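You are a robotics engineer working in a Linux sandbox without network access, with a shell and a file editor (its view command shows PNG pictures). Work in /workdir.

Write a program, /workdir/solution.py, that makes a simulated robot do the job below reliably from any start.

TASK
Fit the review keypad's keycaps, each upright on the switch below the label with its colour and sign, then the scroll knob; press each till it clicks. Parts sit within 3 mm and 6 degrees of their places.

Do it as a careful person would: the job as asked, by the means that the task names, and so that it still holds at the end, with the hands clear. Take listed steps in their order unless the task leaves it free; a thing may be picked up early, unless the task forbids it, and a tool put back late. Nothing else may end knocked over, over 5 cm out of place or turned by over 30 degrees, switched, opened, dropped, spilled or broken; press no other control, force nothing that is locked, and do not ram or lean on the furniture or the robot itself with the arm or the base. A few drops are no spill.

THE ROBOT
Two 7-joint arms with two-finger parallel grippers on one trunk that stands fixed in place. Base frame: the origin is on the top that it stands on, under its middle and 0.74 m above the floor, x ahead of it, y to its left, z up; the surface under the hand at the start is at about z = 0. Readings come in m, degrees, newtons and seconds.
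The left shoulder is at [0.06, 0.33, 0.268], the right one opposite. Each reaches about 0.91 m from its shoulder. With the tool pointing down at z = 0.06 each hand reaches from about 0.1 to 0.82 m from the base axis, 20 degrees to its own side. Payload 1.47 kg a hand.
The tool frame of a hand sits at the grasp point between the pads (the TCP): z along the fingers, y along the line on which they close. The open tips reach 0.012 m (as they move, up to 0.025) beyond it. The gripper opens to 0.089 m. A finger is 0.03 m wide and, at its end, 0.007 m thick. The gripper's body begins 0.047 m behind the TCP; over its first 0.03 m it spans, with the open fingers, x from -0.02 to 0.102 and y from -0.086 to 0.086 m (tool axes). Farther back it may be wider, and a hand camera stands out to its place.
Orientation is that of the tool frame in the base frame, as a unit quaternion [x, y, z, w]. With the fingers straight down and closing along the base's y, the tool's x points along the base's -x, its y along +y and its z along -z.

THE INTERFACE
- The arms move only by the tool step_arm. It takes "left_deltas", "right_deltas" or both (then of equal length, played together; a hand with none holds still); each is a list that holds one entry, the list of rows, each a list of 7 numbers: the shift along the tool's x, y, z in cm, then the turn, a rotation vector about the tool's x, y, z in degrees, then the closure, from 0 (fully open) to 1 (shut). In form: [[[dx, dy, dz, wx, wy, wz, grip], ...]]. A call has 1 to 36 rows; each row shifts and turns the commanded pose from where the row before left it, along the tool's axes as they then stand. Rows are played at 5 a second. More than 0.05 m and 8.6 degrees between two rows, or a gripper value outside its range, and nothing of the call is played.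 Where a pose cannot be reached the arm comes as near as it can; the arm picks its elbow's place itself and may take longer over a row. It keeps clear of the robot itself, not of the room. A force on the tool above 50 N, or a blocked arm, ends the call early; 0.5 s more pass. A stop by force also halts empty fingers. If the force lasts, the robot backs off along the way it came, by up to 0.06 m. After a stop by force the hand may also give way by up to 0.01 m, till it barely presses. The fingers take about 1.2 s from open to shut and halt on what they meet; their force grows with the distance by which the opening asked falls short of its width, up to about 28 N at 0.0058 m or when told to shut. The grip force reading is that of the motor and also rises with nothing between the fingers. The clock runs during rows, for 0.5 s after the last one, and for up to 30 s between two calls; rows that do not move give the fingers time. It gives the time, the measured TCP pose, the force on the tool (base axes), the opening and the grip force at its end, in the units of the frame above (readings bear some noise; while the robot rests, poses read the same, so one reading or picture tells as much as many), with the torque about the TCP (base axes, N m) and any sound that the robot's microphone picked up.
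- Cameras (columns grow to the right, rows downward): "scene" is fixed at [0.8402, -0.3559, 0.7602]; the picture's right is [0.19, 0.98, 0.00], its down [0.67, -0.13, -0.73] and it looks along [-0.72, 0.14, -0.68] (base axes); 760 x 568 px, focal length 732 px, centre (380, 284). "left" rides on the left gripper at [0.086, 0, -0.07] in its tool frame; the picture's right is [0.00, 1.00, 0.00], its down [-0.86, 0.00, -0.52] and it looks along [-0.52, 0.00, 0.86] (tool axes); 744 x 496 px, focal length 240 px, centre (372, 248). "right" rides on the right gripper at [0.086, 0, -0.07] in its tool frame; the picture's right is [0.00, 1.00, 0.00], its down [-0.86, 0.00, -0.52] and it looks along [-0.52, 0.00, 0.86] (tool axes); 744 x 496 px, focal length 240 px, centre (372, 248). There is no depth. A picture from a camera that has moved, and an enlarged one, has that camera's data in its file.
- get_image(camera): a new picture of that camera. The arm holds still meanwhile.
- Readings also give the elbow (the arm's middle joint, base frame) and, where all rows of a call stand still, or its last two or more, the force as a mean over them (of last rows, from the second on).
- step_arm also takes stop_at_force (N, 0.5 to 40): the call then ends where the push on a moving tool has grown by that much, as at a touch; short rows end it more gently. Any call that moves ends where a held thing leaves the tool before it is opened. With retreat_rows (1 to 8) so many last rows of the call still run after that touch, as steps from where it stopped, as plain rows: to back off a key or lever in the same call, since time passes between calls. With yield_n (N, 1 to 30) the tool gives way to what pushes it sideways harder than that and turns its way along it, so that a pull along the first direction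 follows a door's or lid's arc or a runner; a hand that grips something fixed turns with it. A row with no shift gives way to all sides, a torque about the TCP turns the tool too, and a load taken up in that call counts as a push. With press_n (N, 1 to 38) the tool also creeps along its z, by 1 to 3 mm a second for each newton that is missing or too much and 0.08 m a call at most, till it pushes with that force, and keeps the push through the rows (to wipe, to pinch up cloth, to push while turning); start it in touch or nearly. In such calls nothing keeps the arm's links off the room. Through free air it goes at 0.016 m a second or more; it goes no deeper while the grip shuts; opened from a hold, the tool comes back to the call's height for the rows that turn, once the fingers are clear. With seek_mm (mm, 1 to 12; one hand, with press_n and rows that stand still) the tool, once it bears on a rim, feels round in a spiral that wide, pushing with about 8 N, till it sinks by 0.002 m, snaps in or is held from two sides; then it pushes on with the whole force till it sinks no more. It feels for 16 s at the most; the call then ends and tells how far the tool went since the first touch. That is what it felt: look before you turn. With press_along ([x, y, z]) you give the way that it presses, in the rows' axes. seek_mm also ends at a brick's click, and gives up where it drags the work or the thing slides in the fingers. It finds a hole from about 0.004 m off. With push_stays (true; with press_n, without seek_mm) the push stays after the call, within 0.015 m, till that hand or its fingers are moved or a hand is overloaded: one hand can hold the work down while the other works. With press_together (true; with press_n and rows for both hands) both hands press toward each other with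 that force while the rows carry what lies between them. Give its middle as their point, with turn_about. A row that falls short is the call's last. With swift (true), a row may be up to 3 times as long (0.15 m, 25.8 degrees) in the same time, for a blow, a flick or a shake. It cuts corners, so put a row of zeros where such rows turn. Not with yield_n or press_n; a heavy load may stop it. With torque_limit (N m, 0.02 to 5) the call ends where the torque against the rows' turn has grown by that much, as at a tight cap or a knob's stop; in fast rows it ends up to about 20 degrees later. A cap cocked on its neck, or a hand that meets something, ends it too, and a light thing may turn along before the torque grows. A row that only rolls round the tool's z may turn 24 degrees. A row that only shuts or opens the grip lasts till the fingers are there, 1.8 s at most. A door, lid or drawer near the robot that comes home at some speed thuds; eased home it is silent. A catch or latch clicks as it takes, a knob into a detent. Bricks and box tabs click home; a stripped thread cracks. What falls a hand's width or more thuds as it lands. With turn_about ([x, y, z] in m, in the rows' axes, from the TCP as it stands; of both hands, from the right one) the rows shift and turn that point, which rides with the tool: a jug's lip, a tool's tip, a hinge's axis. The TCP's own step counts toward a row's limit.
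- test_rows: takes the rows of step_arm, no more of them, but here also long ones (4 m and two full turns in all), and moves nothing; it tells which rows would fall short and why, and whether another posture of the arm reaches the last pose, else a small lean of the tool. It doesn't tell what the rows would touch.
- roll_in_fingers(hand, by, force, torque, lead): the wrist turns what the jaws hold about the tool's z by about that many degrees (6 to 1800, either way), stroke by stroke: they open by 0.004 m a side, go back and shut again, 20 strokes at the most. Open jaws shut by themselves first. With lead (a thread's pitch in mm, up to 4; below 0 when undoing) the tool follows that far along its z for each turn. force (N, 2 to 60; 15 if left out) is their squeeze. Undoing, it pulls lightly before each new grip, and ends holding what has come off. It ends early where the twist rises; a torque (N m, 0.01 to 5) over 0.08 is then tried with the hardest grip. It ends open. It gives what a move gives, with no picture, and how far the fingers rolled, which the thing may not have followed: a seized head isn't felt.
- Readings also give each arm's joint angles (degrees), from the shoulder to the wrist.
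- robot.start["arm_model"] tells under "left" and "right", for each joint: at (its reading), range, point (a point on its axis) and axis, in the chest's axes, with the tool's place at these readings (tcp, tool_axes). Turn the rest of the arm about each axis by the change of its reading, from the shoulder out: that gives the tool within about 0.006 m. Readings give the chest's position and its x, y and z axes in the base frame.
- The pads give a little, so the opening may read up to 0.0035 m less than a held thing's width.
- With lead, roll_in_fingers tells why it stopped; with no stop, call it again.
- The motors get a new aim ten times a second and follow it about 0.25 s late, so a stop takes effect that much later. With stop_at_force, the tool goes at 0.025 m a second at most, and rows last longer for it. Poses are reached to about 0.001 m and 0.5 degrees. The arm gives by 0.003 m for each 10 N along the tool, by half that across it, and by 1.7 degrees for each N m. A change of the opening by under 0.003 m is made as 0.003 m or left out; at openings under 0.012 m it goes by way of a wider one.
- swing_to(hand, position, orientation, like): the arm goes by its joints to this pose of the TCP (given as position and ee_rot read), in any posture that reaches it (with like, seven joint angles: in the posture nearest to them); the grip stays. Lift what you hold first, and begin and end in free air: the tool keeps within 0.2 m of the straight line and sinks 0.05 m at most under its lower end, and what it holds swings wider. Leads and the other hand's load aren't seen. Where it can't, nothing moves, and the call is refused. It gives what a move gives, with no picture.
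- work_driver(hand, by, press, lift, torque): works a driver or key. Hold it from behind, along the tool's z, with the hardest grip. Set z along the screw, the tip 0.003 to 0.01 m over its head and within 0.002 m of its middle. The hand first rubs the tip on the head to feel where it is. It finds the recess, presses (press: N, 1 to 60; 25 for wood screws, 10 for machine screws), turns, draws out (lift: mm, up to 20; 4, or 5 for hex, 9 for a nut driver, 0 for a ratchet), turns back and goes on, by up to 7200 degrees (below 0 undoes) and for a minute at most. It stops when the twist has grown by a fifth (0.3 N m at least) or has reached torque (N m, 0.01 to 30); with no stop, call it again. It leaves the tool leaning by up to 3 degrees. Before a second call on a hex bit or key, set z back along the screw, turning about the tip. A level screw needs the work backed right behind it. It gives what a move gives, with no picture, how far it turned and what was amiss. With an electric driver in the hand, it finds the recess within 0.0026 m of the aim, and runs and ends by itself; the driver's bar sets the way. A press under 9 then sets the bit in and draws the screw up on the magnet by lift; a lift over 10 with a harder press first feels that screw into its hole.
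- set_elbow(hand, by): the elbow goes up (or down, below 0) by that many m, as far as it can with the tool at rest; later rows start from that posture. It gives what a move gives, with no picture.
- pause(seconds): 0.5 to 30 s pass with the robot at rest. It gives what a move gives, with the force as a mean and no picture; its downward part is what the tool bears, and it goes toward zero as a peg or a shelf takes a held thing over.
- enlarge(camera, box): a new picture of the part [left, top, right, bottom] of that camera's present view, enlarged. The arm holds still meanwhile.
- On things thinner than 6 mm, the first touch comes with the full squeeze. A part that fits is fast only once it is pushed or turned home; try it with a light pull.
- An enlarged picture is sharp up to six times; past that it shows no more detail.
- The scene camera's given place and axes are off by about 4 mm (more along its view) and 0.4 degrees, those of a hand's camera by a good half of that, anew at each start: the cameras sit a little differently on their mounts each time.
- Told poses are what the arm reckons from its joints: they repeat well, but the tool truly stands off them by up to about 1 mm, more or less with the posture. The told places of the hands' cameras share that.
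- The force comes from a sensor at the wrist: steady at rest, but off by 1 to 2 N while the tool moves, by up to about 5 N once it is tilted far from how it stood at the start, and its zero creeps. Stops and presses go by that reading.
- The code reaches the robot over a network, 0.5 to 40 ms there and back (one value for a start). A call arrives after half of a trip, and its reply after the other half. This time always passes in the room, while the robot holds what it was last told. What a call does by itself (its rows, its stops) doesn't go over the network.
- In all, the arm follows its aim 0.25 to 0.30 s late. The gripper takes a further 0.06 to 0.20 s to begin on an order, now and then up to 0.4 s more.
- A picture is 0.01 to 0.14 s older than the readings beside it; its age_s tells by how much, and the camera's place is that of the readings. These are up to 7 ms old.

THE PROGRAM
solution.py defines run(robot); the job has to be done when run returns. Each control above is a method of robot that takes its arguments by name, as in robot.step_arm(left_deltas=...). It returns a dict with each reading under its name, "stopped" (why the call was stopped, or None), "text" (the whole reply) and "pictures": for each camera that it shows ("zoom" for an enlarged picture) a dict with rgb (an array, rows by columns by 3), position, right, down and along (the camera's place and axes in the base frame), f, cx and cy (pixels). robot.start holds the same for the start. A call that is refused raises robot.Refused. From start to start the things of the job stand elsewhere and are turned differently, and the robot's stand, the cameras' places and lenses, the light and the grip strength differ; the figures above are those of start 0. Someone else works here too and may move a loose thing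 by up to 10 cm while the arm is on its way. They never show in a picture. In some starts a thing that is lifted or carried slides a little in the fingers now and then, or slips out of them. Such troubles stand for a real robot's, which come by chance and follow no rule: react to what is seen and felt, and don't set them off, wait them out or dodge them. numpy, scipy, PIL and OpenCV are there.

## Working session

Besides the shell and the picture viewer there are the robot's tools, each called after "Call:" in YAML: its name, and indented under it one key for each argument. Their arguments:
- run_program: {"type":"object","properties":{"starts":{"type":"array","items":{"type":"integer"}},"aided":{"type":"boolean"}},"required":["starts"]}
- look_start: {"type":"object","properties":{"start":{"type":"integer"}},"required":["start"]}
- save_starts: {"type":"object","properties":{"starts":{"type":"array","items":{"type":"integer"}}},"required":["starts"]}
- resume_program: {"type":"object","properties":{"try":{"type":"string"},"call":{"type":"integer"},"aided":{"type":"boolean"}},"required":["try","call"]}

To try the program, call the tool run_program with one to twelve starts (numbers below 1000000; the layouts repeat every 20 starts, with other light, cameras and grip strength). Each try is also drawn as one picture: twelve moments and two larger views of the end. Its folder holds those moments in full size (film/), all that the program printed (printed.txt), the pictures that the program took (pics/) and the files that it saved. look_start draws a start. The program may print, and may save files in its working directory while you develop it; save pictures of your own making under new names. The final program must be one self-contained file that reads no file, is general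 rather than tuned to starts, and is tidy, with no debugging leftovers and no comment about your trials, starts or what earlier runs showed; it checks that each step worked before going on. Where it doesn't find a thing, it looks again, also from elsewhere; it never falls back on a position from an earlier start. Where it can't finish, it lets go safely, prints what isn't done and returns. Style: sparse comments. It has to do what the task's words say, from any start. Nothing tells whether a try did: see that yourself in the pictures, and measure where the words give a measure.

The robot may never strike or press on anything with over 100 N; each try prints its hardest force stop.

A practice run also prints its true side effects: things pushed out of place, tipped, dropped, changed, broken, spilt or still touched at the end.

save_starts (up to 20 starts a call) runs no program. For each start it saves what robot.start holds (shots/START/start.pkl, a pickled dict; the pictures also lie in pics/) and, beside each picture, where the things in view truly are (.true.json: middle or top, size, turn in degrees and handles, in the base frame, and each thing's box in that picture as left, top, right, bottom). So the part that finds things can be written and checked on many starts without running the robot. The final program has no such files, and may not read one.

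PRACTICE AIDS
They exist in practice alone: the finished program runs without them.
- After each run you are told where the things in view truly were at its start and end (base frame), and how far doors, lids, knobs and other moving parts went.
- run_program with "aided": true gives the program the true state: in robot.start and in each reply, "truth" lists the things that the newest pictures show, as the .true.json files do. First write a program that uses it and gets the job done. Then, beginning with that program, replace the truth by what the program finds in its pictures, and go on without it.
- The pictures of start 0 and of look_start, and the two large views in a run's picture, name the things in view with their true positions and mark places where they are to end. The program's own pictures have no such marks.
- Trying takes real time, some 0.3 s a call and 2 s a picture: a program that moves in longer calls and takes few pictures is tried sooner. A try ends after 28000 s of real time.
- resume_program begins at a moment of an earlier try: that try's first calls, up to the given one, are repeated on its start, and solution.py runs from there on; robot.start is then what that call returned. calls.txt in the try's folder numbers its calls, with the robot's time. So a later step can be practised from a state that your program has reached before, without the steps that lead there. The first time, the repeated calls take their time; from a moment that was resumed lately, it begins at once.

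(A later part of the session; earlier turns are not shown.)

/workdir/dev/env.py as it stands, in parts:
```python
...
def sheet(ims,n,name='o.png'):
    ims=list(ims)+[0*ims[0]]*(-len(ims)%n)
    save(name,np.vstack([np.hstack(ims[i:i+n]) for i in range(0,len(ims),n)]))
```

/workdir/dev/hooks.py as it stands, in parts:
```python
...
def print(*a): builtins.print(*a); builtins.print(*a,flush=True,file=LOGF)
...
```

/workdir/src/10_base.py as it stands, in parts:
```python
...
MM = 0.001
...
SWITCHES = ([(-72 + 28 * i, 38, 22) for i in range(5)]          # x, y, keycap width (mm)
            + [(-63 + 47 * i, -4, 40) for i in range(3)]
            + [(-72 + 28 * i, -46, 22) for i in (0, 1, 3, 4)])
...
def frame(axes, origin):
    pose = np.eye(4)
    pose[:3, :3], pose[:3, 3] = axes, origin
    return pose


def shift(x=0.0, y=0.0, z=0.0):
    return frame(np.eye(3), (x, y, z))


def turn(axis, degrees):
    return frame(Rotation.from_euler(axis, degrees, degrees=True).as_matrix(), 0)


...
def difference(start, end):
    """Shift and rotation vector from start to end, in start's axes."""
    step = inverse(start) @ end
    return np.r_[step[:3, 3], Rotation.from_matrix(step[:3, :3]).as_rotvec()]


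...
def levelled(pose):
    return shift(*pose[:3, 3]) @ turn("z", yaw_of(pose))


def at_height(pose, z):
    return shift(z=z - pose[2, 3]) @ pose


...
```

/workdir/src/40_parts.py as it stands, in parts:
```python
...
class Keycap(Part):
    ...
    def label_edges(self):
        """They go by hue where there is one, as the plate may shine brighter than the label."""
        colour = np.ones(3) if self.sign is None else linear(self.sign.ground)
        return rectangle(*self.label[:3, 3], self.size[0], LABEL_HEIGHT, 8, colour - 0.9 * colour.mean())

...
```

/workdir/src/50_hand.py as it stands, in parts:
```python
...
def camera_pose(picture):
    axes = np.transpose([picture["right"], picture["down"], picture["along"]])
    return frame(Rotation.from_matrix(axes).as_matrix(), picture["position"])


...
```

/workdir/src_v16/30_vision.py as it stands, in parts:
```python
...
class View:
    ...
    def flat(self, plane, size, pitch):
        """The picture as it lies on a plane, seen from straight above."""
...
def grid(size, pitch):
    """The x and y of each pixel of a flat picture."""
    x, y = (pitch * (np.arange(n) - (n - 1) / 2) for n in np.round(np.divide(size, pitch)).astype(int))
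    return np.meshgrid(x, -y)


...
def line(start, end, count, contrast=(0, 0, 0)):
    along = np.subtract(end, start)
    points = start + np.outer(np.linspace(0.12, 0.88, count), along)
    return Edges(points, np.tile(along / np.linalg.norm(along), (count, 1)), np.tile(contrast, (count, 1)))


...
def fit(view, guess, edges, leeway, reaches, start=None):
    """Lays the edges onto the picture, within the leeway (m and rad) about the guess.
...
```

View /workdir/runs/023_start107/film.png

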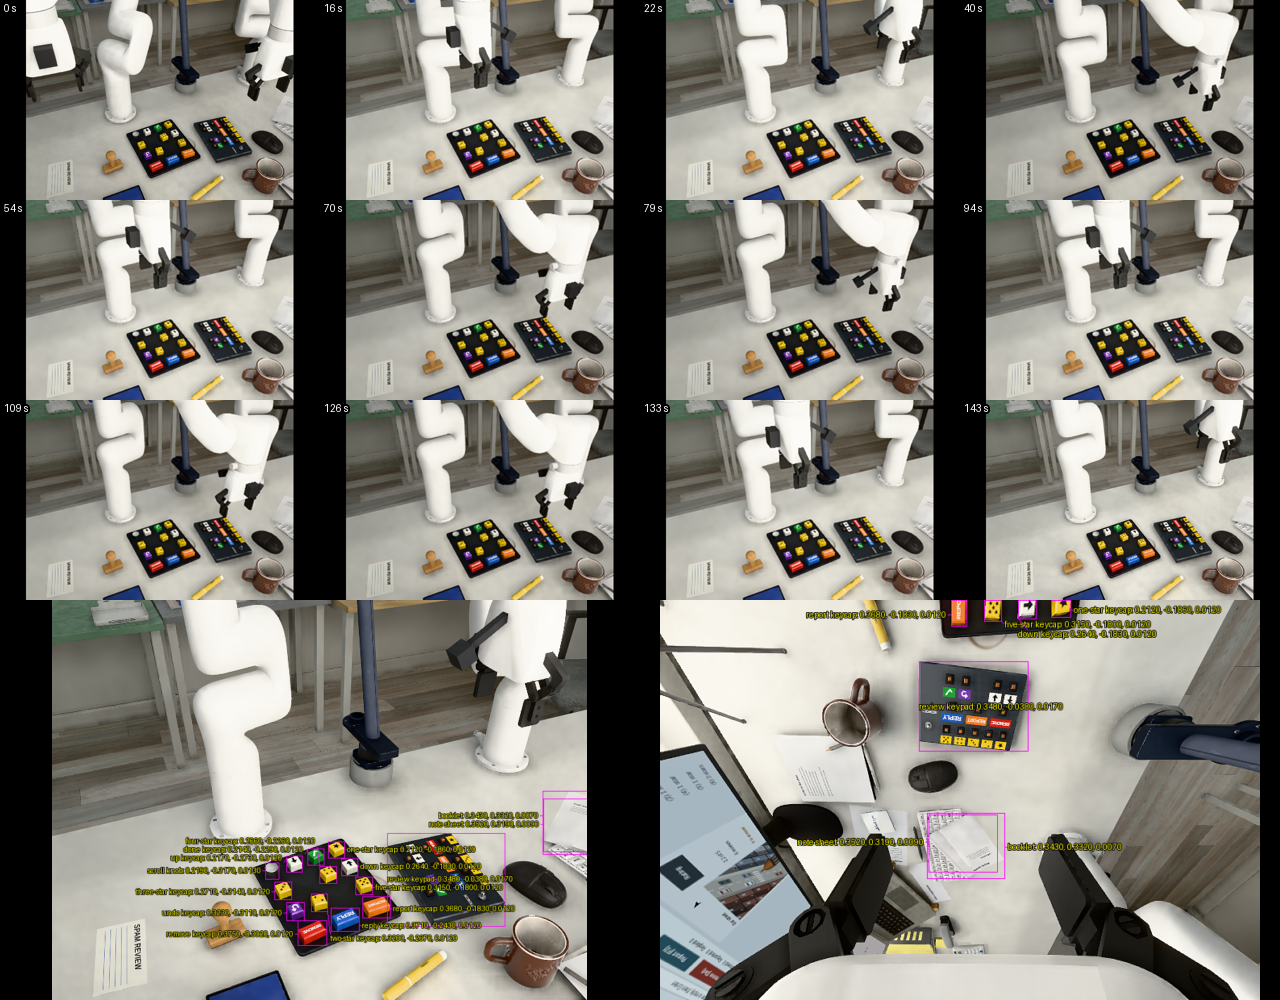

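View /workdir/runs/023_start111/film.png

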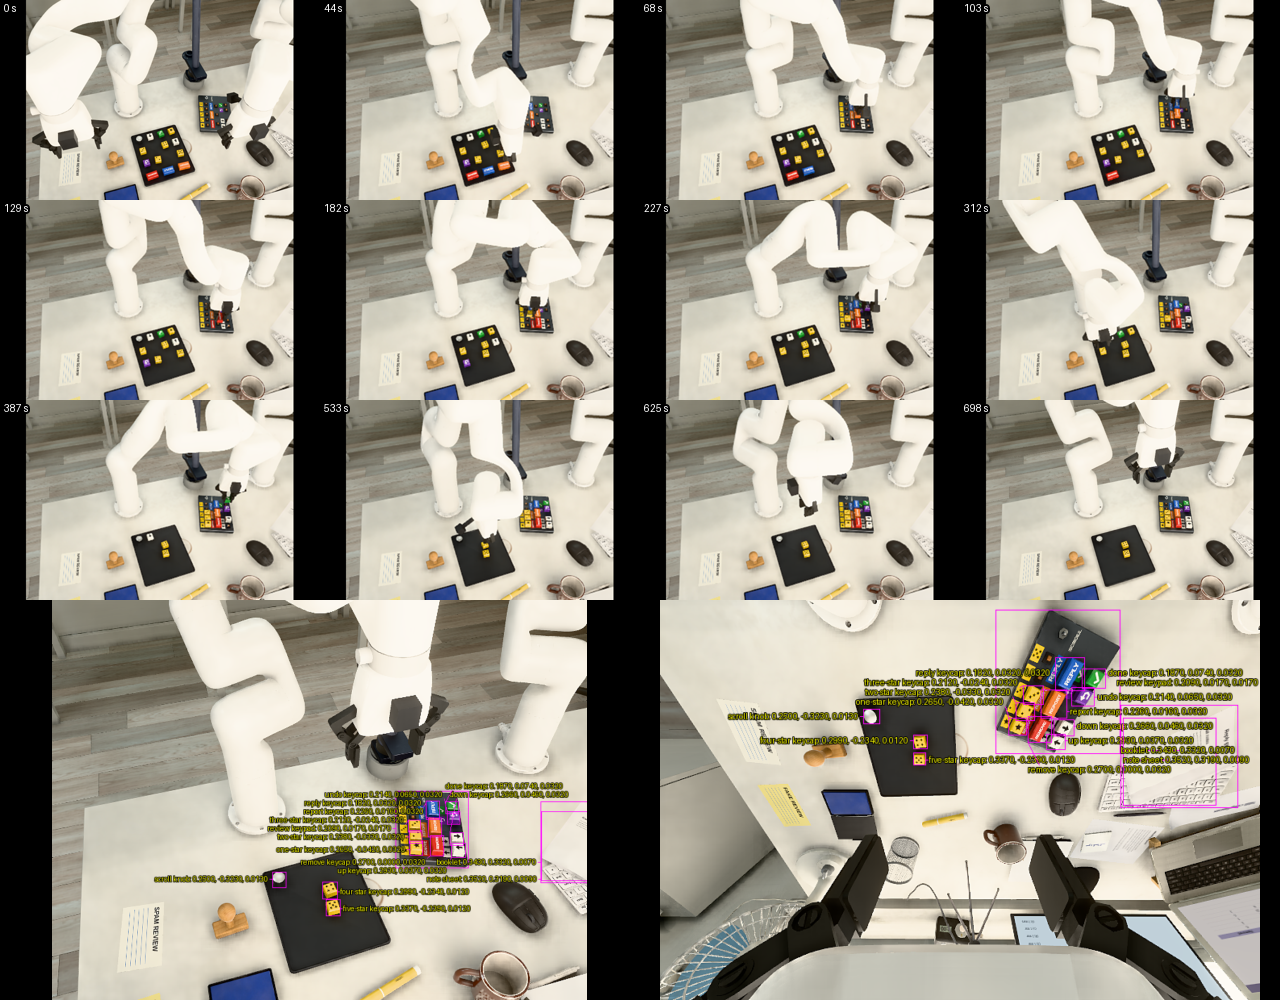

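```bash
cd /workdir && ls runs/023_start107 runs/023_start107/pics | head -80; cut -c1-200 runs/023_start107/calls.txt | head -120; cat dev/hooks.py
```

```text
runs/023_start107:
calls.txt
film
film.png
pics
printed.txt
solution.py

runs/023_start107/pics:
000_left.json
000_left.png
000_right.json
000_right.png
000_scene.json
000_scene.png
005_zoom.json
005_zoom.png
006_zoom.json
006_zoom.png
007_zoom.json
007_zoom.png
008_zoom.json
008_zoom.png
012_zoom.json
012_zoom.png
013_zoom.json
013_zoom.png
014_zoom.json
014_zoom.png
015_zoom.json
015_zoom.png
019_zoom.json
019_zoom.png
020_zoom.json
020_zoom.png
021_zoom.json
021_zoom.png
022_zoom.json
022_zoom.png
026_zoom.json
026_zoom.png
029_zoom.json
029_zoom.png
033_zoom.json
033_zoom.png
037_zoom.json
037_zoom.png
040_zoom.json
040_zoom.png
041_zoom.json
041_zoom.png
042_zoom.json
042_zoom.png
043_zoom.json
043_zoom.png
047_zoom.json
047_zoom.png
048_zoom.json
048_zoom.png
049_zoom.json
049_zoom.png
050_zoom.json
050_zoom.png
054_zoom.json
054_zoom.png
055_zoom.json
055_zoom.png
056_zoom.json
056_zoom.png
057_zoom.json
057_zoom.png
061_zoom.json
061_zoom.png
064_zoom.json
064_zoom.png
068_zoom.json
068_zoom.png
072_zoom.json
072_zoom.png
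075_zoom.json
1 4.0 s step_arm
2 10.4 s swing_to
3 11.5 s step_arm
4 11.5 s enlarge
5 12.3 s enlarge
6 12.3 s enlarge
7 12.4 s enlarge
8 14.4 s swing_to
9 15.6 s step_arm
10 15.6 s enlarge
11 16.4 s enlarge
12 16.5 s enlarge
13 16.6 s enlarge
14 21.8 s swing_to
15 23.0 s step_arm
16 23.0 s enlarge
17 23.8 s enlarge
18 23.8 s enlarge
19 23.9 s enlarge
20 30.0 s swing_to
21 31.1 s step_arm
22 31.1 s enlarge
23 33.4 s swing_to
24 34.5 s step_arm
25 34.5 s enlarge
26 39.7 s swing_to
27 40.8 s step_arm
28 40.8 s enlarge
29 47.3 s swing_to
30 48.5 s step_arm
31 48.5 s enlarge
32 50.1 s swing_to
33 51.3 s step_arm
34 51.3 s enlarge
35 52.0 s enlarge
36 52.1 s enlarge
37 52.2 s enlarge
38 54.2 s swing_to
39 55.3 s step_arm
40 55.3 s enlarge
41 56.1 s enlarge
42 56.3 s enlarge
43 56.4 s enlarge
44 61.6 s swing_to
45 62.7 s step_arm
46 62.7 s enlarge
47 63.5 s enlarge
48 63.5 s enlarge
49 63.6 s enlarge
50 69.7 s swing_to
51 70.9 s step_arm
52 70.9 s enlarge
53 73.2 s swing_to
54 74.4 s step_arm
55 74.4 s enlarge
56 79.4 s swing_to
57 80.5 s step_arm
58 80.5 s enlarge
59 87.0 s swing_to
60 88.2 s step_arm
61 88.2 s enlarge
62 89.8 s swing_to
63 90.9 s step_arm
64 90.9 s enlarge
65 91.6 s enlarge
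66 91.7 s enlarge
67 91.8 s enlarge
68 93.8 s swing_to
69 94.9 s step_arm
70 94.9 s enlarge
71 95.6 s enlarge
72 95.7 s enlarge
73 95.8 s enlarge
74 101.0 s swing_to
75 102.1 s step_arm
76 102.2 s enlarge
77 102.8 s enlarge
78 102.9 s enlarge
79 103.0 s enlarge
80 109.1 s swing_to
81 110.2 s step_arm
82 110.2 s enlarge
83 112.6 s swing_to
84 113.7 s step_arm
85 113.7 s enlarge
86 118.8 s swing_to
87 119.9 s step_arm
88 119.9 s enlarge
89 126.4 s swing_to
90 127.5 s step_arm
91 127.5 s enlarge
92 129.2 s swing_to
93 130.3 s step_arm
94 130.3 s enlarge
95 131.1 s enlarge
96 131.1 s enlarge
97 131.2 s enlarge
98 133.2 s swing_to
99 134.4 s step_arm
100 134.4 s enlarge
101 135.1 s enlarge
102 135.2 s enlarge
103 135.3 s enlarge
104 140.5 s swing_to
105 141.7 s step_arm
106 141.7 s enlarge
107 142.4 s enlarge
108 142.5 s enlarge
109 142.6 s enlarge


# ======== development hooks
import pickle, time, traceback
np.set_printoptions(precision=2, suppress=True, linewidth=200)
NAMES='one two three four five remove report reply up down undo done knob'.split()
LOG=[]; T0=time.time(); STATE={}
def _show(p): return 'None' if p is None else '%s yaw %.1f tilt %s'%(p[:3,3]*1000,yaw_of(p),np.degrees(p[2,:2]))
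def _d(a,b):
    d=difference(a,b); return np.r_[d[:3]*1000,np.degrees(d[3:])]
import builtins
LOGF=open('log.txt','w')
def say(*a): builtins.print('[%4.0f|%4.0f]'%(time.time()-T0,STATE.get('clock',0)),*a,flush=True,file=LOGF)
def print(*a): builtins.print(*a); builtins.print(*a,flush=True,file=LOGF)
def wrapm(cls,name,after=None,before=None):
    f=getattr(cls,name)
    def g(self,*a,**k):
        STATE.setdefault('stack',[]).append(name)
        try:
            if before: before(self,*a,**k)
            r=f(self,*a,**k)
        finally: STATE['stack'].pop()
        if after: after(self,r,*a,**k)
        return r
    setattr(cls,name,g)
def _init(j,r,robot):
    STATE['job']=j
    for n,p in zip(NAMES,j.parts): p.name=n
wrapm(Job,'__init__',_init)
def _note(h,r,reply):
    STATE['clock']=reply.get('clock',0)
    if reply['stopped'] or reply.get('heard'): say('   stop/heard:',reply['stopped'],reply.get('heard'),h.pose[:3,3]*1000,'open',h.opening,STATE['stack'])
wrapm(Hand,'note',_note)
def _look(h,v,pts):
    j=STATE['job']
    LOG.append(dict(stack=list(STATE['stack']),png=cv2.imencode('.png',v.rgb)[1],f=v.f,centre=v.centre,cam=v.pose,tool=h.pose,opening=h.opening,keypad=j.keypad,held=j.held,
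        holding=j.holding and j.holding.name,part=STATE.get('part'),poses=[p.pose for p in j.parts],on=[p.on for p in j.parts],home=[p.home for p in j.parts],clock=STATE['clock']))
wrapm(Hand,'look',_look)
_locate=locate
def locate(*a,**k):
    r=_locate(*a,**k); STATE['loc']=np.array(r[:2]); return r
wrapm(Job,'measure_keypad',lambda j,r,g,*a,**k: say('   pad #%d'%(len(LOG)-1),None if r[1] is None else _d(g,r[1]),'%.2f'%r[0]))
wrapm(Job,'find_keypad',lambda j,r: say('keypad',_show(j.keypad)))
wrapm(Job,'calibrate',lambda j,r: say('calib',_d(j.hand.told_mount,j.hand.mount),_show(j.keypad)))
wrapm(Job,'sightings',lambda j,r,pl,s: say('  tile #%d'%(len(LOG)-1),pl[:3,3],' '.join('%s:%.2f'%(p.name,s) for s,_,p in r if s>.88)))
wrapm(Job,'survey',lambda j,r,w: [say('  at',p.name,_show(p.pose)) for p in w])
def _mount(j,p): STATE['part']=p.name; say('== mount',p.name,'try',p.tries)
wrapm(Job,'mount',before=_mount)
_plans=Job.plans
def plans(j,p,routes):
    for r in _plans(j,p,routes):
        say('  route yaw %.0f -> %.0f'%(yaw_of(p.pose@r[0]),yaw_of(r[1]@r[0])),r[2].round()); yield r
Job.plans=plans
wrapm(Job,'take',lambda j,r,p,*a: say('  taken',_show(p.pose),STATE['loc'],'open',j.hand.opening,'J',j.hand.posture.round()))
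def _mh0(j): STATE['held']=j.held
wrapm(Job,'measure_held',lambda j,r: say('   held #%d'%(len(LOG)-1),j.held[:3,3]*1000,'d',_d(STATE['held'],j.held),STATE['loc']),_mh0)
def _press(h,r,force,**k):
    j=STATE['job'];p=[p for p in j.parts if p.name==STATE['part']][0]
    say('   press',force,_d(j.seated(p),h.pose) if j.holding else carry(inverse(j.keypad@p.seat),carry(h.pose,[0,0,TIP]))*1000,'F',h.force,*(['J',h.posture.round()] if force==8 else []))
wrapm(Hand,'press',_press)
wrapm(Hand,'settle_at',lambda h,r,t,point: say('   settled',_d(t@shift(*point),h.pose@shift(*point))))
wrapm(Hand,'swing',lambda h,r,t,p: r or say('   no swing',p.round(),h.posture.round()))
wrapm(Hand,'way_over',lambda h,r,*a,**k: r or say('   no way',h.posture.round(),STATE.get('text')))
wrapm(Hand,'test',lambda h,r,p: STATE.update(text=r[:230]))
wrapm(Job,'sits',lambda j,r,p,k: say('   sits',p.name,r,STATE['loc']))
wrapm(Keycap,'read_label',before=lambda c,v,k: LOG[-1].update(keypad=k,label=c.name))
def _ins(j):
    if 'set_on' in STATE['stack']:
        p=j.holding
        try:
            j.measure_held()
            say('  IN',p.name,_d(j.seated(p),j.hand.pose))
        except Trouble as e: say('  IN?',e)
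wrapm(Job,'let_go',before=_ins)
for _n in ('set_on','press_home','lay_down','restage','recover','read_labels','inspect','search_keypad'): wrapm(Job,_n)
_run=run
def run(robot):
    try: _run(robot)
    except Exception: traceback.print_exc(file=__import__('sys').stdout)
    say('end')
    pickle.dump(LOG,open('views.pkl','wb'))
```

```bash
cd /workdir && python - <<'E'
import cv2,glob,numpy as np
fs=sorted(glob.glob('runs/023_start107/pics/*_zoom.png'))[:16]
ims=[]
for f in fs:
    im=cv2.imread(f); im=cv2.resize(im,(480,320)); cv2.putText(im,f[-12:-9],(5,20),0,0.7,(0,0,255),2); ims.append(im)
cv2.imwrite('dev/o.png',np.vstack([np.hstack(ims[i:i+4]) for i in range(0,16,4)]))
E
cat runs/023_start107/pics/005_zoom.json; ls dev; cat dev/trb.sh
```

```text
{"position": [0.1965, -0.1498, 0.4208], "right": [-0.0033, 1.0, 0.0003], "down": [0.8579, 0.0027, 0.5137], "along": [0.5137, 0.0019, -0.8579], "f": 255.2, "cx": 348.1, "cy": 264.0, "age_s": 0.023}S.pkl
X.pkl
a.py
b.py
ba.py
ba2.py
base.py
c.py
c0.png
env.py
hooks.py
ik.py
ins.py
k0.png
k1.png
kin.py
lib.py
lib1.py
m.py
m0.png
m1.png
o.png
plan.py
slides.py
t1.py
t10.py
t11.py
t12.py
t13.py
t14.py
t2.py
t3.py
t4.py
t5.py
t6.py
t7.py
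t8.py
t9.py
trb.sh
vis.py
x1.py
x2.py
x3.py
x4.py
x5.py
x6.py
#!/bin/bash
for f in /workdir/runs/$1*/log.txt; do echo "## $f"; grep -E "^[A-Za-z]|no swing|no way|stopped in|Trace|Error|False" $f | cut -c1-${2:-210}; done
```

View /workdir/dev/o.png

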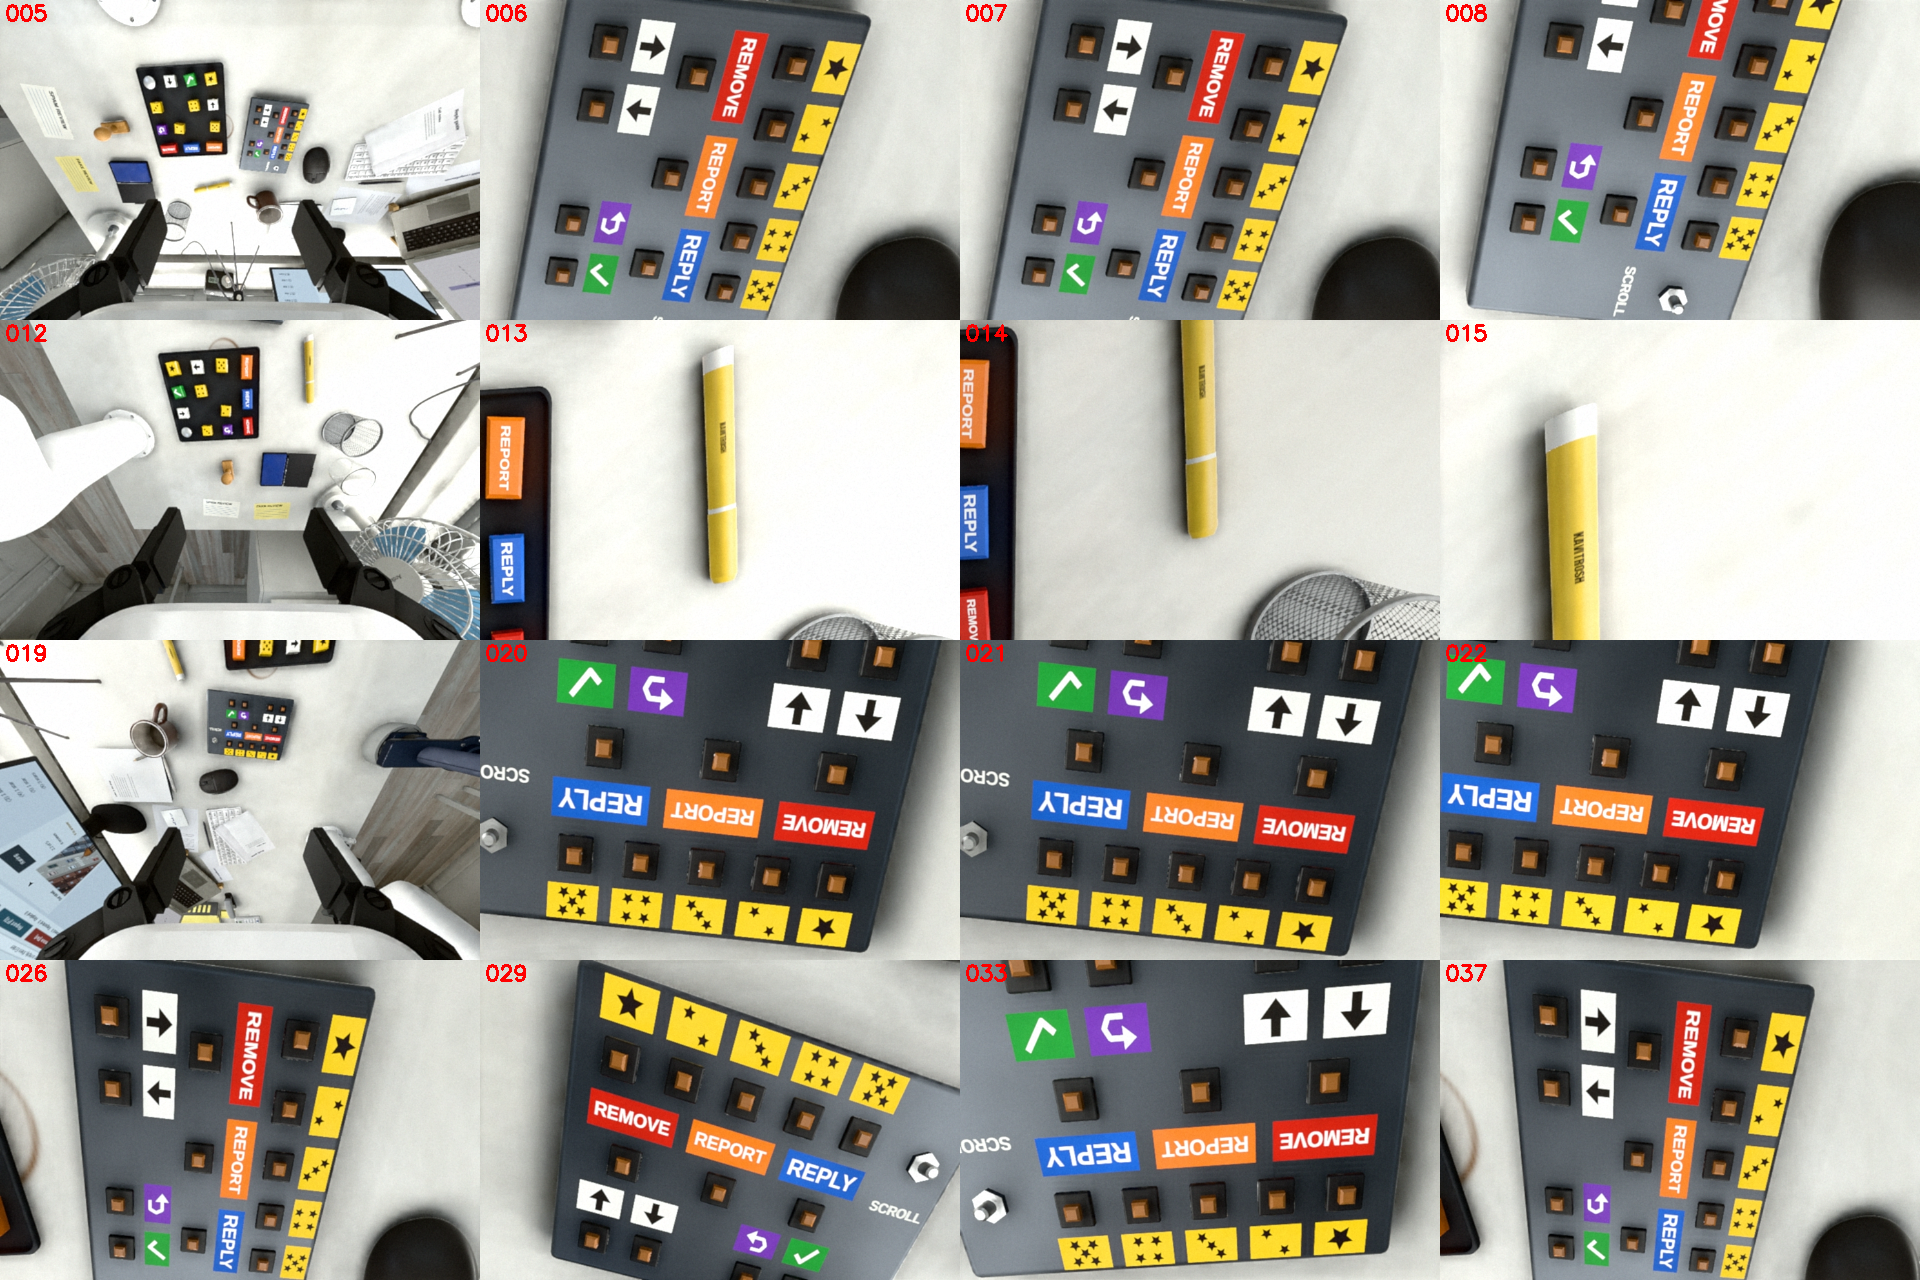

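```bash
cd /workdir && cp -r src src_v17 && cat dev/env.py | head -40; cat > dev/t15.py <<'E'
import sys,json,glob,numpy as np,cv2
sys.path.insert(0,'/workdir')
src=''.join(open(f).read()+'\n' for f in sorted(glob.glob('/workdir/src/[1-9]*.py')))
exec(src)
np.set_printoptions(precision=2,suppress=True,linewidth=200)
def load(f):
    j=json.load(open(f[:-4]+'.json'))
    return View(cv2.imread(f)[...,::-1].copy(),j['f'],np.array([j['cx'],j['cy']]),camera_pose(j))
if __name__=='__main__':
    caps=[Keycap('c',x*MM,y*MM,w*MM) for x,y,w in SWITCHES]
    K=shift(.348,-.038,.02)@turn('z',-6)
    for n in (6,20,26,29,33,37):
        v=load('runs/023_start107/pics/%03d_zoom.png'%n)
        e=[c.label_edges() for c in caps]; e=sum(e[1:],e[0])
        doubt,tilt=4*MM,.015
        leeway=[doubt,doubt,min(doubt,.4*tilt),tilt,tilt,10*doubt]; pose=K
        for reaches in ((max(1.5*doubt,2*MM),2*MM),(MM,.6*MM)):
            pose,agree=fit(v,K,e,leeway,reaches,pose)
        print(n,round(agree.mean(),2),agree.reshape(12,-1).mean(1),difference(K,pose)*1000)
E
python dev/t15.py; grep -n -A14 "^44[0-9] " runs/023_start111/calls.txt | head -5; ls runs/023_start111/pics | grep png | tail -60 | tr '\n' ' '
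```

```text
import pickle,json,time,glob,sys,os
for _f in sorted(glob.glob('/workdir/src/[1-9]*.py')): exec(compile(open(_f).read(),_f,'exec'))
np.set_printoptions(precision=2,suppress=True,linewidth=190)
NAMES='one-star two-star three-star four-star five-star remove report reply up down undo done'.split()
def V(p): return View(p['rgb'],p['f'],np.array([p['cx'],p['cy']]),frame(Rotation.from_matrix(np.c_[p['right'],p['down'],p['along']]).as_matrix(),p['position']))
def truth(s):
    T={}
    for f in glob.glob(f'/workdir/shots/{s%20}/pics/*.true.json'):
        for t in json.load(open(f))['things']:
            if 'tray' not in t['name'] and 'yaw' in t: T[t['name'].split()[0]]=t
    P={k:shift(*t['centre'][:2],0.02 if k=='review' else t['foot_top_z'][1])@turn('z',t['yaw']) for k,t in T.items()}
    return P
def show(p): return '%s yaw %.2f tilt %s'%(p[:3,3]*1000,yaw_of(p),np.degrees(p[2,:2]))
def save(n,im): cv2.imwrite('/workdir/dev/'+n,np.clip(im[...,::-1] if im.ndim==3 else im,0,255).astype(np.uint8))
NM='one two three four five remove report reply up down undo done knob'.split()
def load(run):
    L=pickle.load(open(glob.glob(f'/workdir/runs/{run:03d}_*/views.pkl')[0] if isinstance(run,int) else run,'rb'))
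    for l in L: l['view']=View(cv2.imdecode(l['png'],1),l['f'],l['centre'],l['cam'])
    parts=[Keycap(n,x*MM,y*MM,w*MM) for n,(x,y,w) in zip(NM,SWITCHES)]+[Knob()]
    lab=[l for l in L if l['stack'] in ([],['read_labels'])][:12]
    if any('label' in l for l in L): lab=[[l for l in L if l.get('label')==n][-1] for n in NM[:12]]
    for c,l in zip(parts,lab):
        kp=l['keypad']
        c.read_label(l['view'],kp)
    return L,dict(zip(NM,parts))
class FakeHand(Hand):
    def __init__(s,l): s.pose,s.opening=l['tool'],l['opening']
def draw(v,pts,ok=None,scale=1):
    im=v.rgb.copy()
    for i,u in enumerate(v.project(pts)): cv2.circle(im,tuple(int(a) for a in (u-.5)*16),20,(0,255,0) if ok is None or ok[i] else (255,0,0),-1,cv2.LINE_AA,4)
    return im
def sheet(ims,n,name='o.png'):
    ims=list(ims)+[0*ims[0]]*(-len(ims)%n)
    save(name,np.vstack([np.hstack(ims[i:i+n]) for i in range(0,len(ims),n)]))
6 0.58 [0.56 0.59 0.69 0.62 0.62 0.72 0.72 0.34 0.59 0.69 0.47 0.28] [-2.33  1.21  2.98 34.45 12.64  6.14]
20 1.0 [1. 1. 1. 1. 1. 1. 1. 1. 1. 1. 1. 1.] [-5.42 -2.22  2.59  1.01  5.55  1.05]
26 0.8 [1.   1.   1.   1.   0.75 1.   1.   0.31 1.   1.   0.53 0.  ] [-1.27  3.31  2.25  6.27  0.09  0.24]
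29 0.95 [1.   1.   1.   1.   1.   1.   1.   0.72 1.   1.   1.   0.62] [ 3.98  1.63  2.83  3.42 -5.71  0.46]
33 0.92 [1.   1.   1.   1.   1.   1.   1.   0.72 1.   1.   1.   0.28] [-4.01 -1.85  2.26  1.51  5.15 -0.24]
37 0.82 [1.   1.   1.   1.   0.81 1.   1.   0.31 1.   1.   0.66 0.  ] [-1.19  3.39  2.46  6.87  0.46  0.  ]
440:440 523.3 s swing_to
441:441 524.5 s step_arm
442:442 524.5 s enlarge
443:443 525.1 s test_rows
444:444 525.1 s test_rows
257_zoom.png 260_zoom.png 261_zoom.png 264_zoom.png 285_zoom.png 292_zoom.png 297_zoom.png 304_zoom.png 311_zoom.png 312_zoom.png 315_zoom.png 316_zoom.png 329_zoom.png 337_zoom.png 338_zoom.png 341_zoom.png 342_zoom.png 345_zoom.png 363_zoom.png 370_zoom.png 371_zoom.png 375_zoom.png 376_zoom.png 381_zoom.png 398_zoom.png 405_zoom.png 406_zoom.png 409_zoom.png 410_zoom.png 416_zoom.png 436_zoom.png 443_zoom.png 447_zoom.png 455_zoom.png 462_zoom.png 466_zoom.png 476_zoom.png 483_zoom.png 487_zoom.png 495_zoom.png 502_zoom.png 506_zoom.png 515_zoom.png 523_zoom.png 526_zoom.png 534_zoom.png 542_zoom.png 546_zoom.png 552_zoom.png 559_zoom.png 562_zoom.png 571_zoom.png 578_zoom.png 581_zoom.png 589_zoom.png 597_zoom.png 601_zoom.png 608_zoom.png 615_zoom.png 620_zoom.png 
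```

```bash
cd /workdir && cat > dev/t16.py <<'E'
exec(open('/workdir/dev/t15.py').read().split("if __name__")[0])
caps=[Keycap('c',x*MM,y*MM,w*MM) for x,y,w in SWITCHES]
def meas(v,K,doubt=4*MM,tilt=.015):
    e=[c.label_edges() for c in caps]; e=sum(e[1:],e[0])
    leeway=[doubt,doubt,min(doubt,.4*tilt),tilt,tilt,10*doubt]; pose=K
    for reaches in ((max(1.5*doubt,2*MM),2*MM),(MM,.6*MM)):
        pose,agree=fit(v,K,e,leeway,reaches,pose)
    return pose,agree.mean()
L=lambda n:load('runs/023_start107/pics/%03d_zoom.png'%n)
T=shift(.348,-.038,.02)@turn('z',-6)
p,a=meas(L(20),T); K=at_height(levelled(p),.02)
for n in (26,29,33,37):
    p,a=meas(L(n),K); print(n,a,difference(T,p)*1000)
E
python dev/t16.py; python - <<'E'
import cv2,glob,numpy as np
ims=[]
for n in (436,443,447,455,466,476,487,495,506,515,526,534):
    f='/workdir/runs/023_start111/pics/%03d_zoom.png'%n
    im=cv2.imread(f); im=cv2.resize(im,(480,320)); cv2.putText(im,f[-12:-9],(5,20),0,0.7,(0,0,255),2); ims.append(im)
cv2.imwrite('/workdir/dev/o.png',np.vstack([np.hstack(ims[i:i+4]) for i in range(0,12,4)]))
E
sed -n 425,462p runs/023_start111/calls.txt | tr '\n' ';'; ls runs/023_start111/film
```

```text
26 0.5338541666666666 [ -1.31  -1.76   3.23 -10.35  -2.84  -0.65]
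29 0.4583333333333333 [-7.43  1.63  2.72  3.19 -4.98  0.54]
33 0.9166666666666666 [-4.01 -1.85  2.26  1.52  5.15 -0.24]
37 0.5208333333333334 [-1.22 -1.58  2.87 -3.   -3.58 -0.86]
425 498.3 s step_arm;426 505.1 s swing_to;427 507.0 s step_arm;428 507.0 s test_rows;429 507.0 s test_rows;430 507.1 s test_rows;431 507.1 s enlarge;432 508.4 s step_arm;433 509.9 s step_arm;434 511.7 s step_arm;435 513.1 s step_arm;436 515.1 s swing_to;437 516.2 s step_arm;438 516.3 s enlarge;439 517.9 s step_arm;440 523.3 s swing_to;441 524.5 s step_arm;442 524.5 s enlarge;443 525.1 s test_rows;444 525.1 s test_rows;445 525.8 s step_arm;446 531.3 s swing_to;447 533.3 s step_arm;448 533.3 s test_rows;449 533.3 s enlarge;450 534.6 s step_arm;451 536.1 s step_arm;452 537.9 s step_arm;453 539.3 s step_arm;454 542.5 s swing_to;455 543.6 s step_arm;456 543.7 s enlarge;457 545.4 s step_arm;458 549.6 s swing_to;459 550.8 s step_arm;460 550.8 s enlarge;461 551.4 s test_rows;462 551.4 s test_rows;00_0s.png
01_44s.png
02_68s.png
03_103s.png
04_129s.png
05_182s.png
06_227s.png
07_312s.png
08_387s.png
09_533s.png
10_625s.png
11_698s.png
```

View /workdir/dev/o.png

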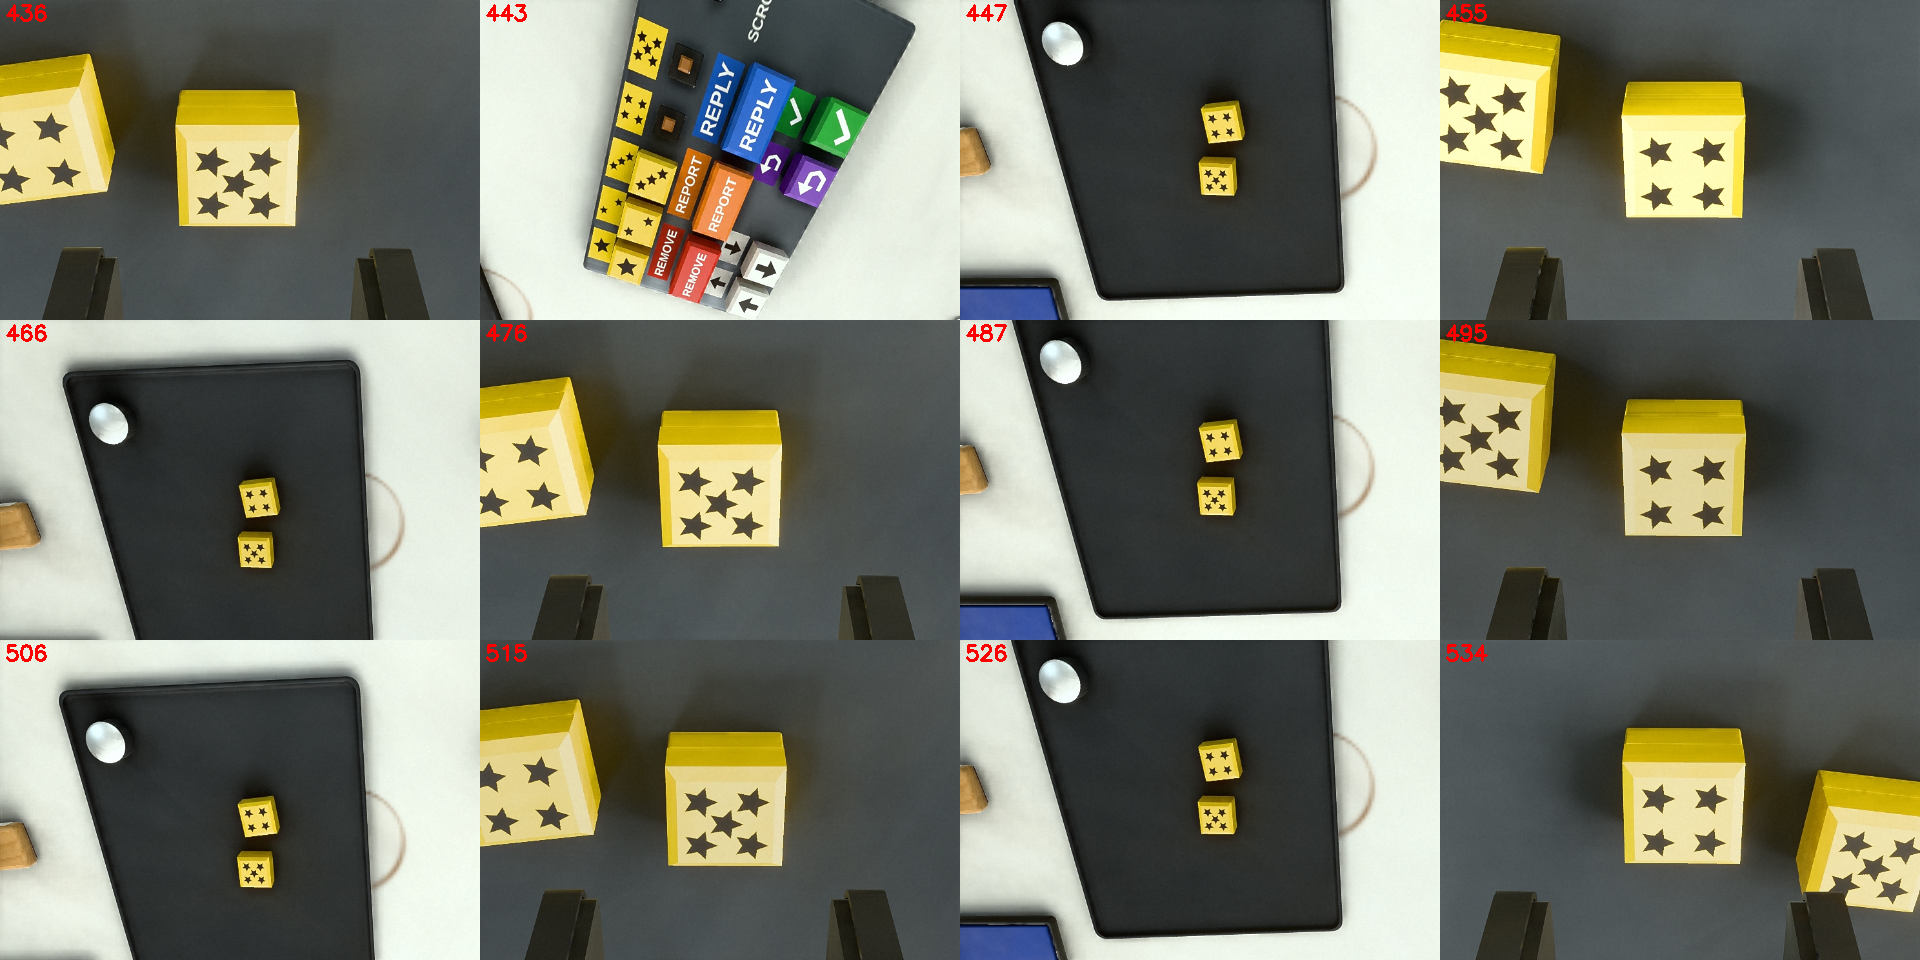

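```bash
cd /workdir && cat > dev/t17.py <<'E'
exec(open('/workdir/dev/env.py').read())
import glob
f=sorted(glob.glob('runs/021_start60/views.pkl'))[0]
L=pickle.load(open(f,'rb'))
print(len(L))
for i,l in enumerate(L):
    if i<60: print(i,l['stack'],round(l['f']),round(l['opening']*1000,1),end=' | ')
E
python dev/t17.py; python - <<'E'
import cv2
im=cv2.imread('/workdir/runs/023_start111/film/11_698s.png'); print(im.shape)
im2=cv2.imread('/workdir/runs/023_start111/film/10_625s.png')
h,w=im.shape[:2]
import numpy as np
a=cv2.resize(im[int(h*.1):int(h*.5),int(w*.45):int(w*.85)],None,fx=3,fy=3,interpolation=cv2.INTER_CUBIC)
b=cv2.resize(im2[int(h*.25):int(h*.65),int(w*.35):int(w*.75)],None,fx=3,fy=3,interpolation=cv2.INTER_CUBIC)
cv2.imwrite('/workdir/dev/o.png',np.hstack([a,b[:a.shape[0]]]))
E
```

```text
129
0 ['find_keypad', 'search_keypad'] 255 88.8 | 1 ['find_keypad', 'search_keypad', 'measure_keypad'] 901 88.8 | 2 ['find_keypad', 'search_keypad', 'measure_keypad'] 901 88.8 | 3 ['find_keypad', 'search_keypad', 'measure_keypad'] 975 88.8 | 4 ['calibrate', 'measure_keypad'] 566 88.8 | 5 ['calibrate', 'measure_keypad'] 613 88.8 | 6 ['calibrate', 'measure_keypad'] 826 88.8 | 7 ['read_labels', 'measure_keypad'] 561 88.8 | 8 ['read_labels'] 1416 88.8 | 9 ['read_labels'] 1416 88.8 | 10 ['read_labels'] 1416 88.8 | 11 ['read_labels'] 1416 88.8 | 12 ['read_labels'] 1416 88.8 | 13 ['read_labels'] 1416 88.8 | 14 ['read_labels'] 1416 88.8 | 15 ['read_labels'] 1416 88.8 | 16 ['read_labels'] 1416 88.8 | 17 ['read_labels'] 1416 88.8 | 18 ['read_labels'] 1416 88.8 | 19 ['read_labels'] 1416 88.8 | 20 ['survey', 'sightings'] 915 88.8 | 21 ['survey', 'sightings'] 1101 88.8 | 22 ['mount', 'take'] 1081 32.4 | 23 ['mount', 'set_on', 'measure_held'] 1025 22.0 | 24 ['mount', 'set_on', 'measure_keypad']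 676 22.0 | 25 ['mount', 'set_on', 'measure_held'] 1025 22.0 | 26 ['mount', 'set_on', 'measure_keypad'] 725 22.0 | 27 ['mount', 'set_on', 'measure_keypad'] 708 22.0 | 28 ['mount', 'set_on', 'let_go', 'measure_held'] 1025 22.0 | 29 ['mount', 'take'] 1081 32.0 | 30 ['mount', 'set_on', 'measure_held'] 1025 22.0 | 31 ['mount', 'set_on', 'measure_keypad'] 422 22.0 | 32 ['mount', 'set_on', 'measure_held'] 1025 22.0 | 33 ['mount', 'set_on', 'measure_keypad'] 396 22.0 | 34 ['mount', 'set_on', 'measure_keypad'] 389 22.0 | 35 ['mount', 'set_on', 'let_go', 'measure_held'] 1025 22.0 | 36 ['mount', 'take'] 1101 32.0 | 37 ['mount', 'set_on', 'measure_held'] 1025 22.0 | 38 ['mount', 'set_on', 'measure_keypad'] 425 22.0 | 39 ['mount', 'set_on', 'measure_held'] 1025 22.0 | 40 ['mount', 'set_on', 'measure_keypad'] 394 22.0 | 41 ['mount', 'set_on', 'measure_keypad'] 389 22.0 | 42 ['mount', 'set_on', 'let_go', 'measure_held'] 1025 22.0 | 43 ['mount', 'take'] 1351 32.0 | 44 ['mount', 'set_on', 'measure_held'] 1321 22.0 | 45 ['mount', 'set_on', 'measure_keypad'] 1043 22.0 | 46 ['mount', 'set_on', 'measure_held'] 1351 22.0 | 47 ['mount', 'set_on', 'measure_keypad'] 975 22.0 | 48 ['mount', 'set_on', 'measure_keypad'] 915 22.0 | 49 ['mount', 'set_on', 'let_go', 'measure_held'] 1321 22.0 | 50 ['mount', 'take'] 1351 32.0 | 51 ['mount', 'set_on', 'measure_held'] 1321 22.0 | 52 ['mount', 'set_on', 'measure_keypad'] 483 22.0 | 53 ['mount', 'set_on', 'measure_held'] 1351 22.0 | 54 ['mount', 'set_on', 'measure_keypad'] 487 22.0 | 55 ['mount', 'set_on', 'measure_keypad'] 480 22.0 | 56 ['mount', 'set_on', 'let_go', 'measure_held'] 1351 22.0 | 57 ['mount', 'take'] 1383 32.0 | 58 ['mount', 'set_on', 'measure_held'] 1321 22.0 | 59 ['mount', 'set_on', 'measure_keypad'] 464 22.0 | (400, 640, 3)
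```

View /workdir/dev/o.png

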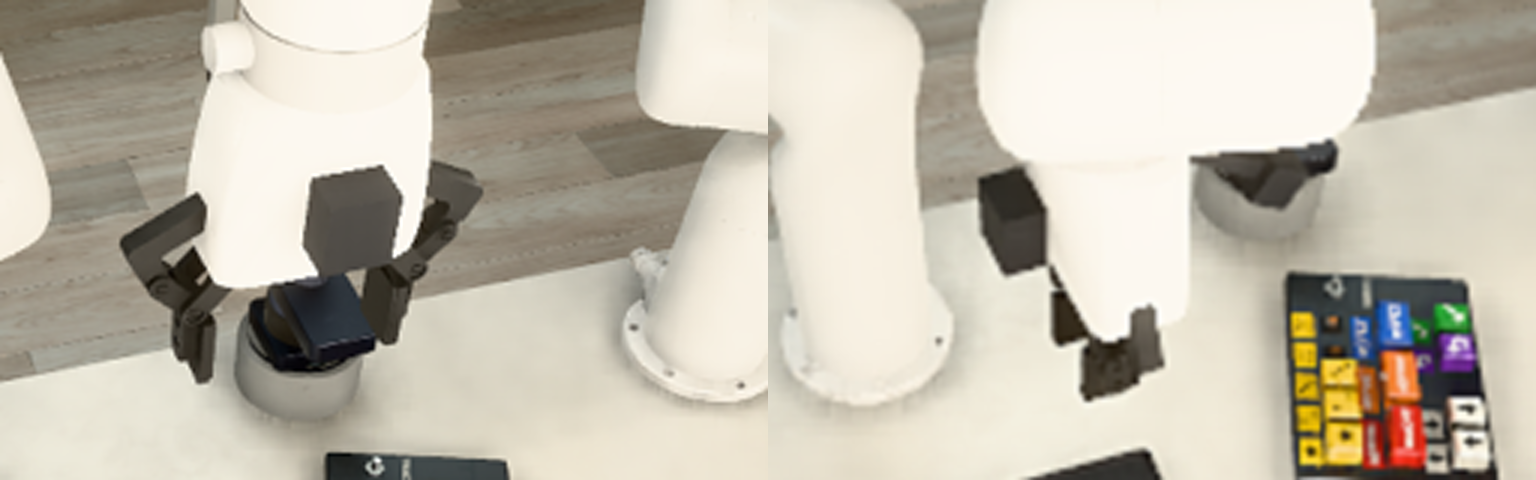

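```bash
cd /workdir && cat > dev/t17.py <<'E'
exec(open('/workdir/dev/env.py').read())
L=pickle.load(open('runs/021_start60/views.pkl','rb'))
ims=[]
for i in (0,31,34):
    l=L[i]; v=View(cv2.imdecode(l['png'],1),l['f'],l['centre'],l['cam'])
    # plane: x right = tool y, y up = -tool z
    plane=l['tool']@shift(x=.014)@frame(np.transpose([[0,1,0],[0,0,-1],[-1,0,0]]),0)@shift(l['opening']/2+.008,-0.005)
    pitch=.1*MM; size=(.05,.07)
    im=np.clip(255*(np.clip(v.flat(plane,size,pitch),0,255)/255)**.5,0,255).astype(np.uint8).copy()
    x,y=grid(size,pitch)
    for k in range(-15,35,5):
        c=int(abs(x[0]+.008-k*MM).argmin()); cv2.line(im,(c,0),(c,699),(255,0,0) if k==0 else (0,200,255),1); cv2.putText(im,str(k),(c,12),0,.4,(255,0,0))
    for k in range(-25,40,5):
        r=int(abs(-y[:,0]+.005-k*MM).argmin()); cv2.line(im,(0,r),(499,r),(0,200,255),1); cv2.putText(im,str(k),(0,r),0,.4,(255,0,0))
    ims.append(im)
sheet(ims,3)
E
python dev/t17.py
```

```text
(no output)
```

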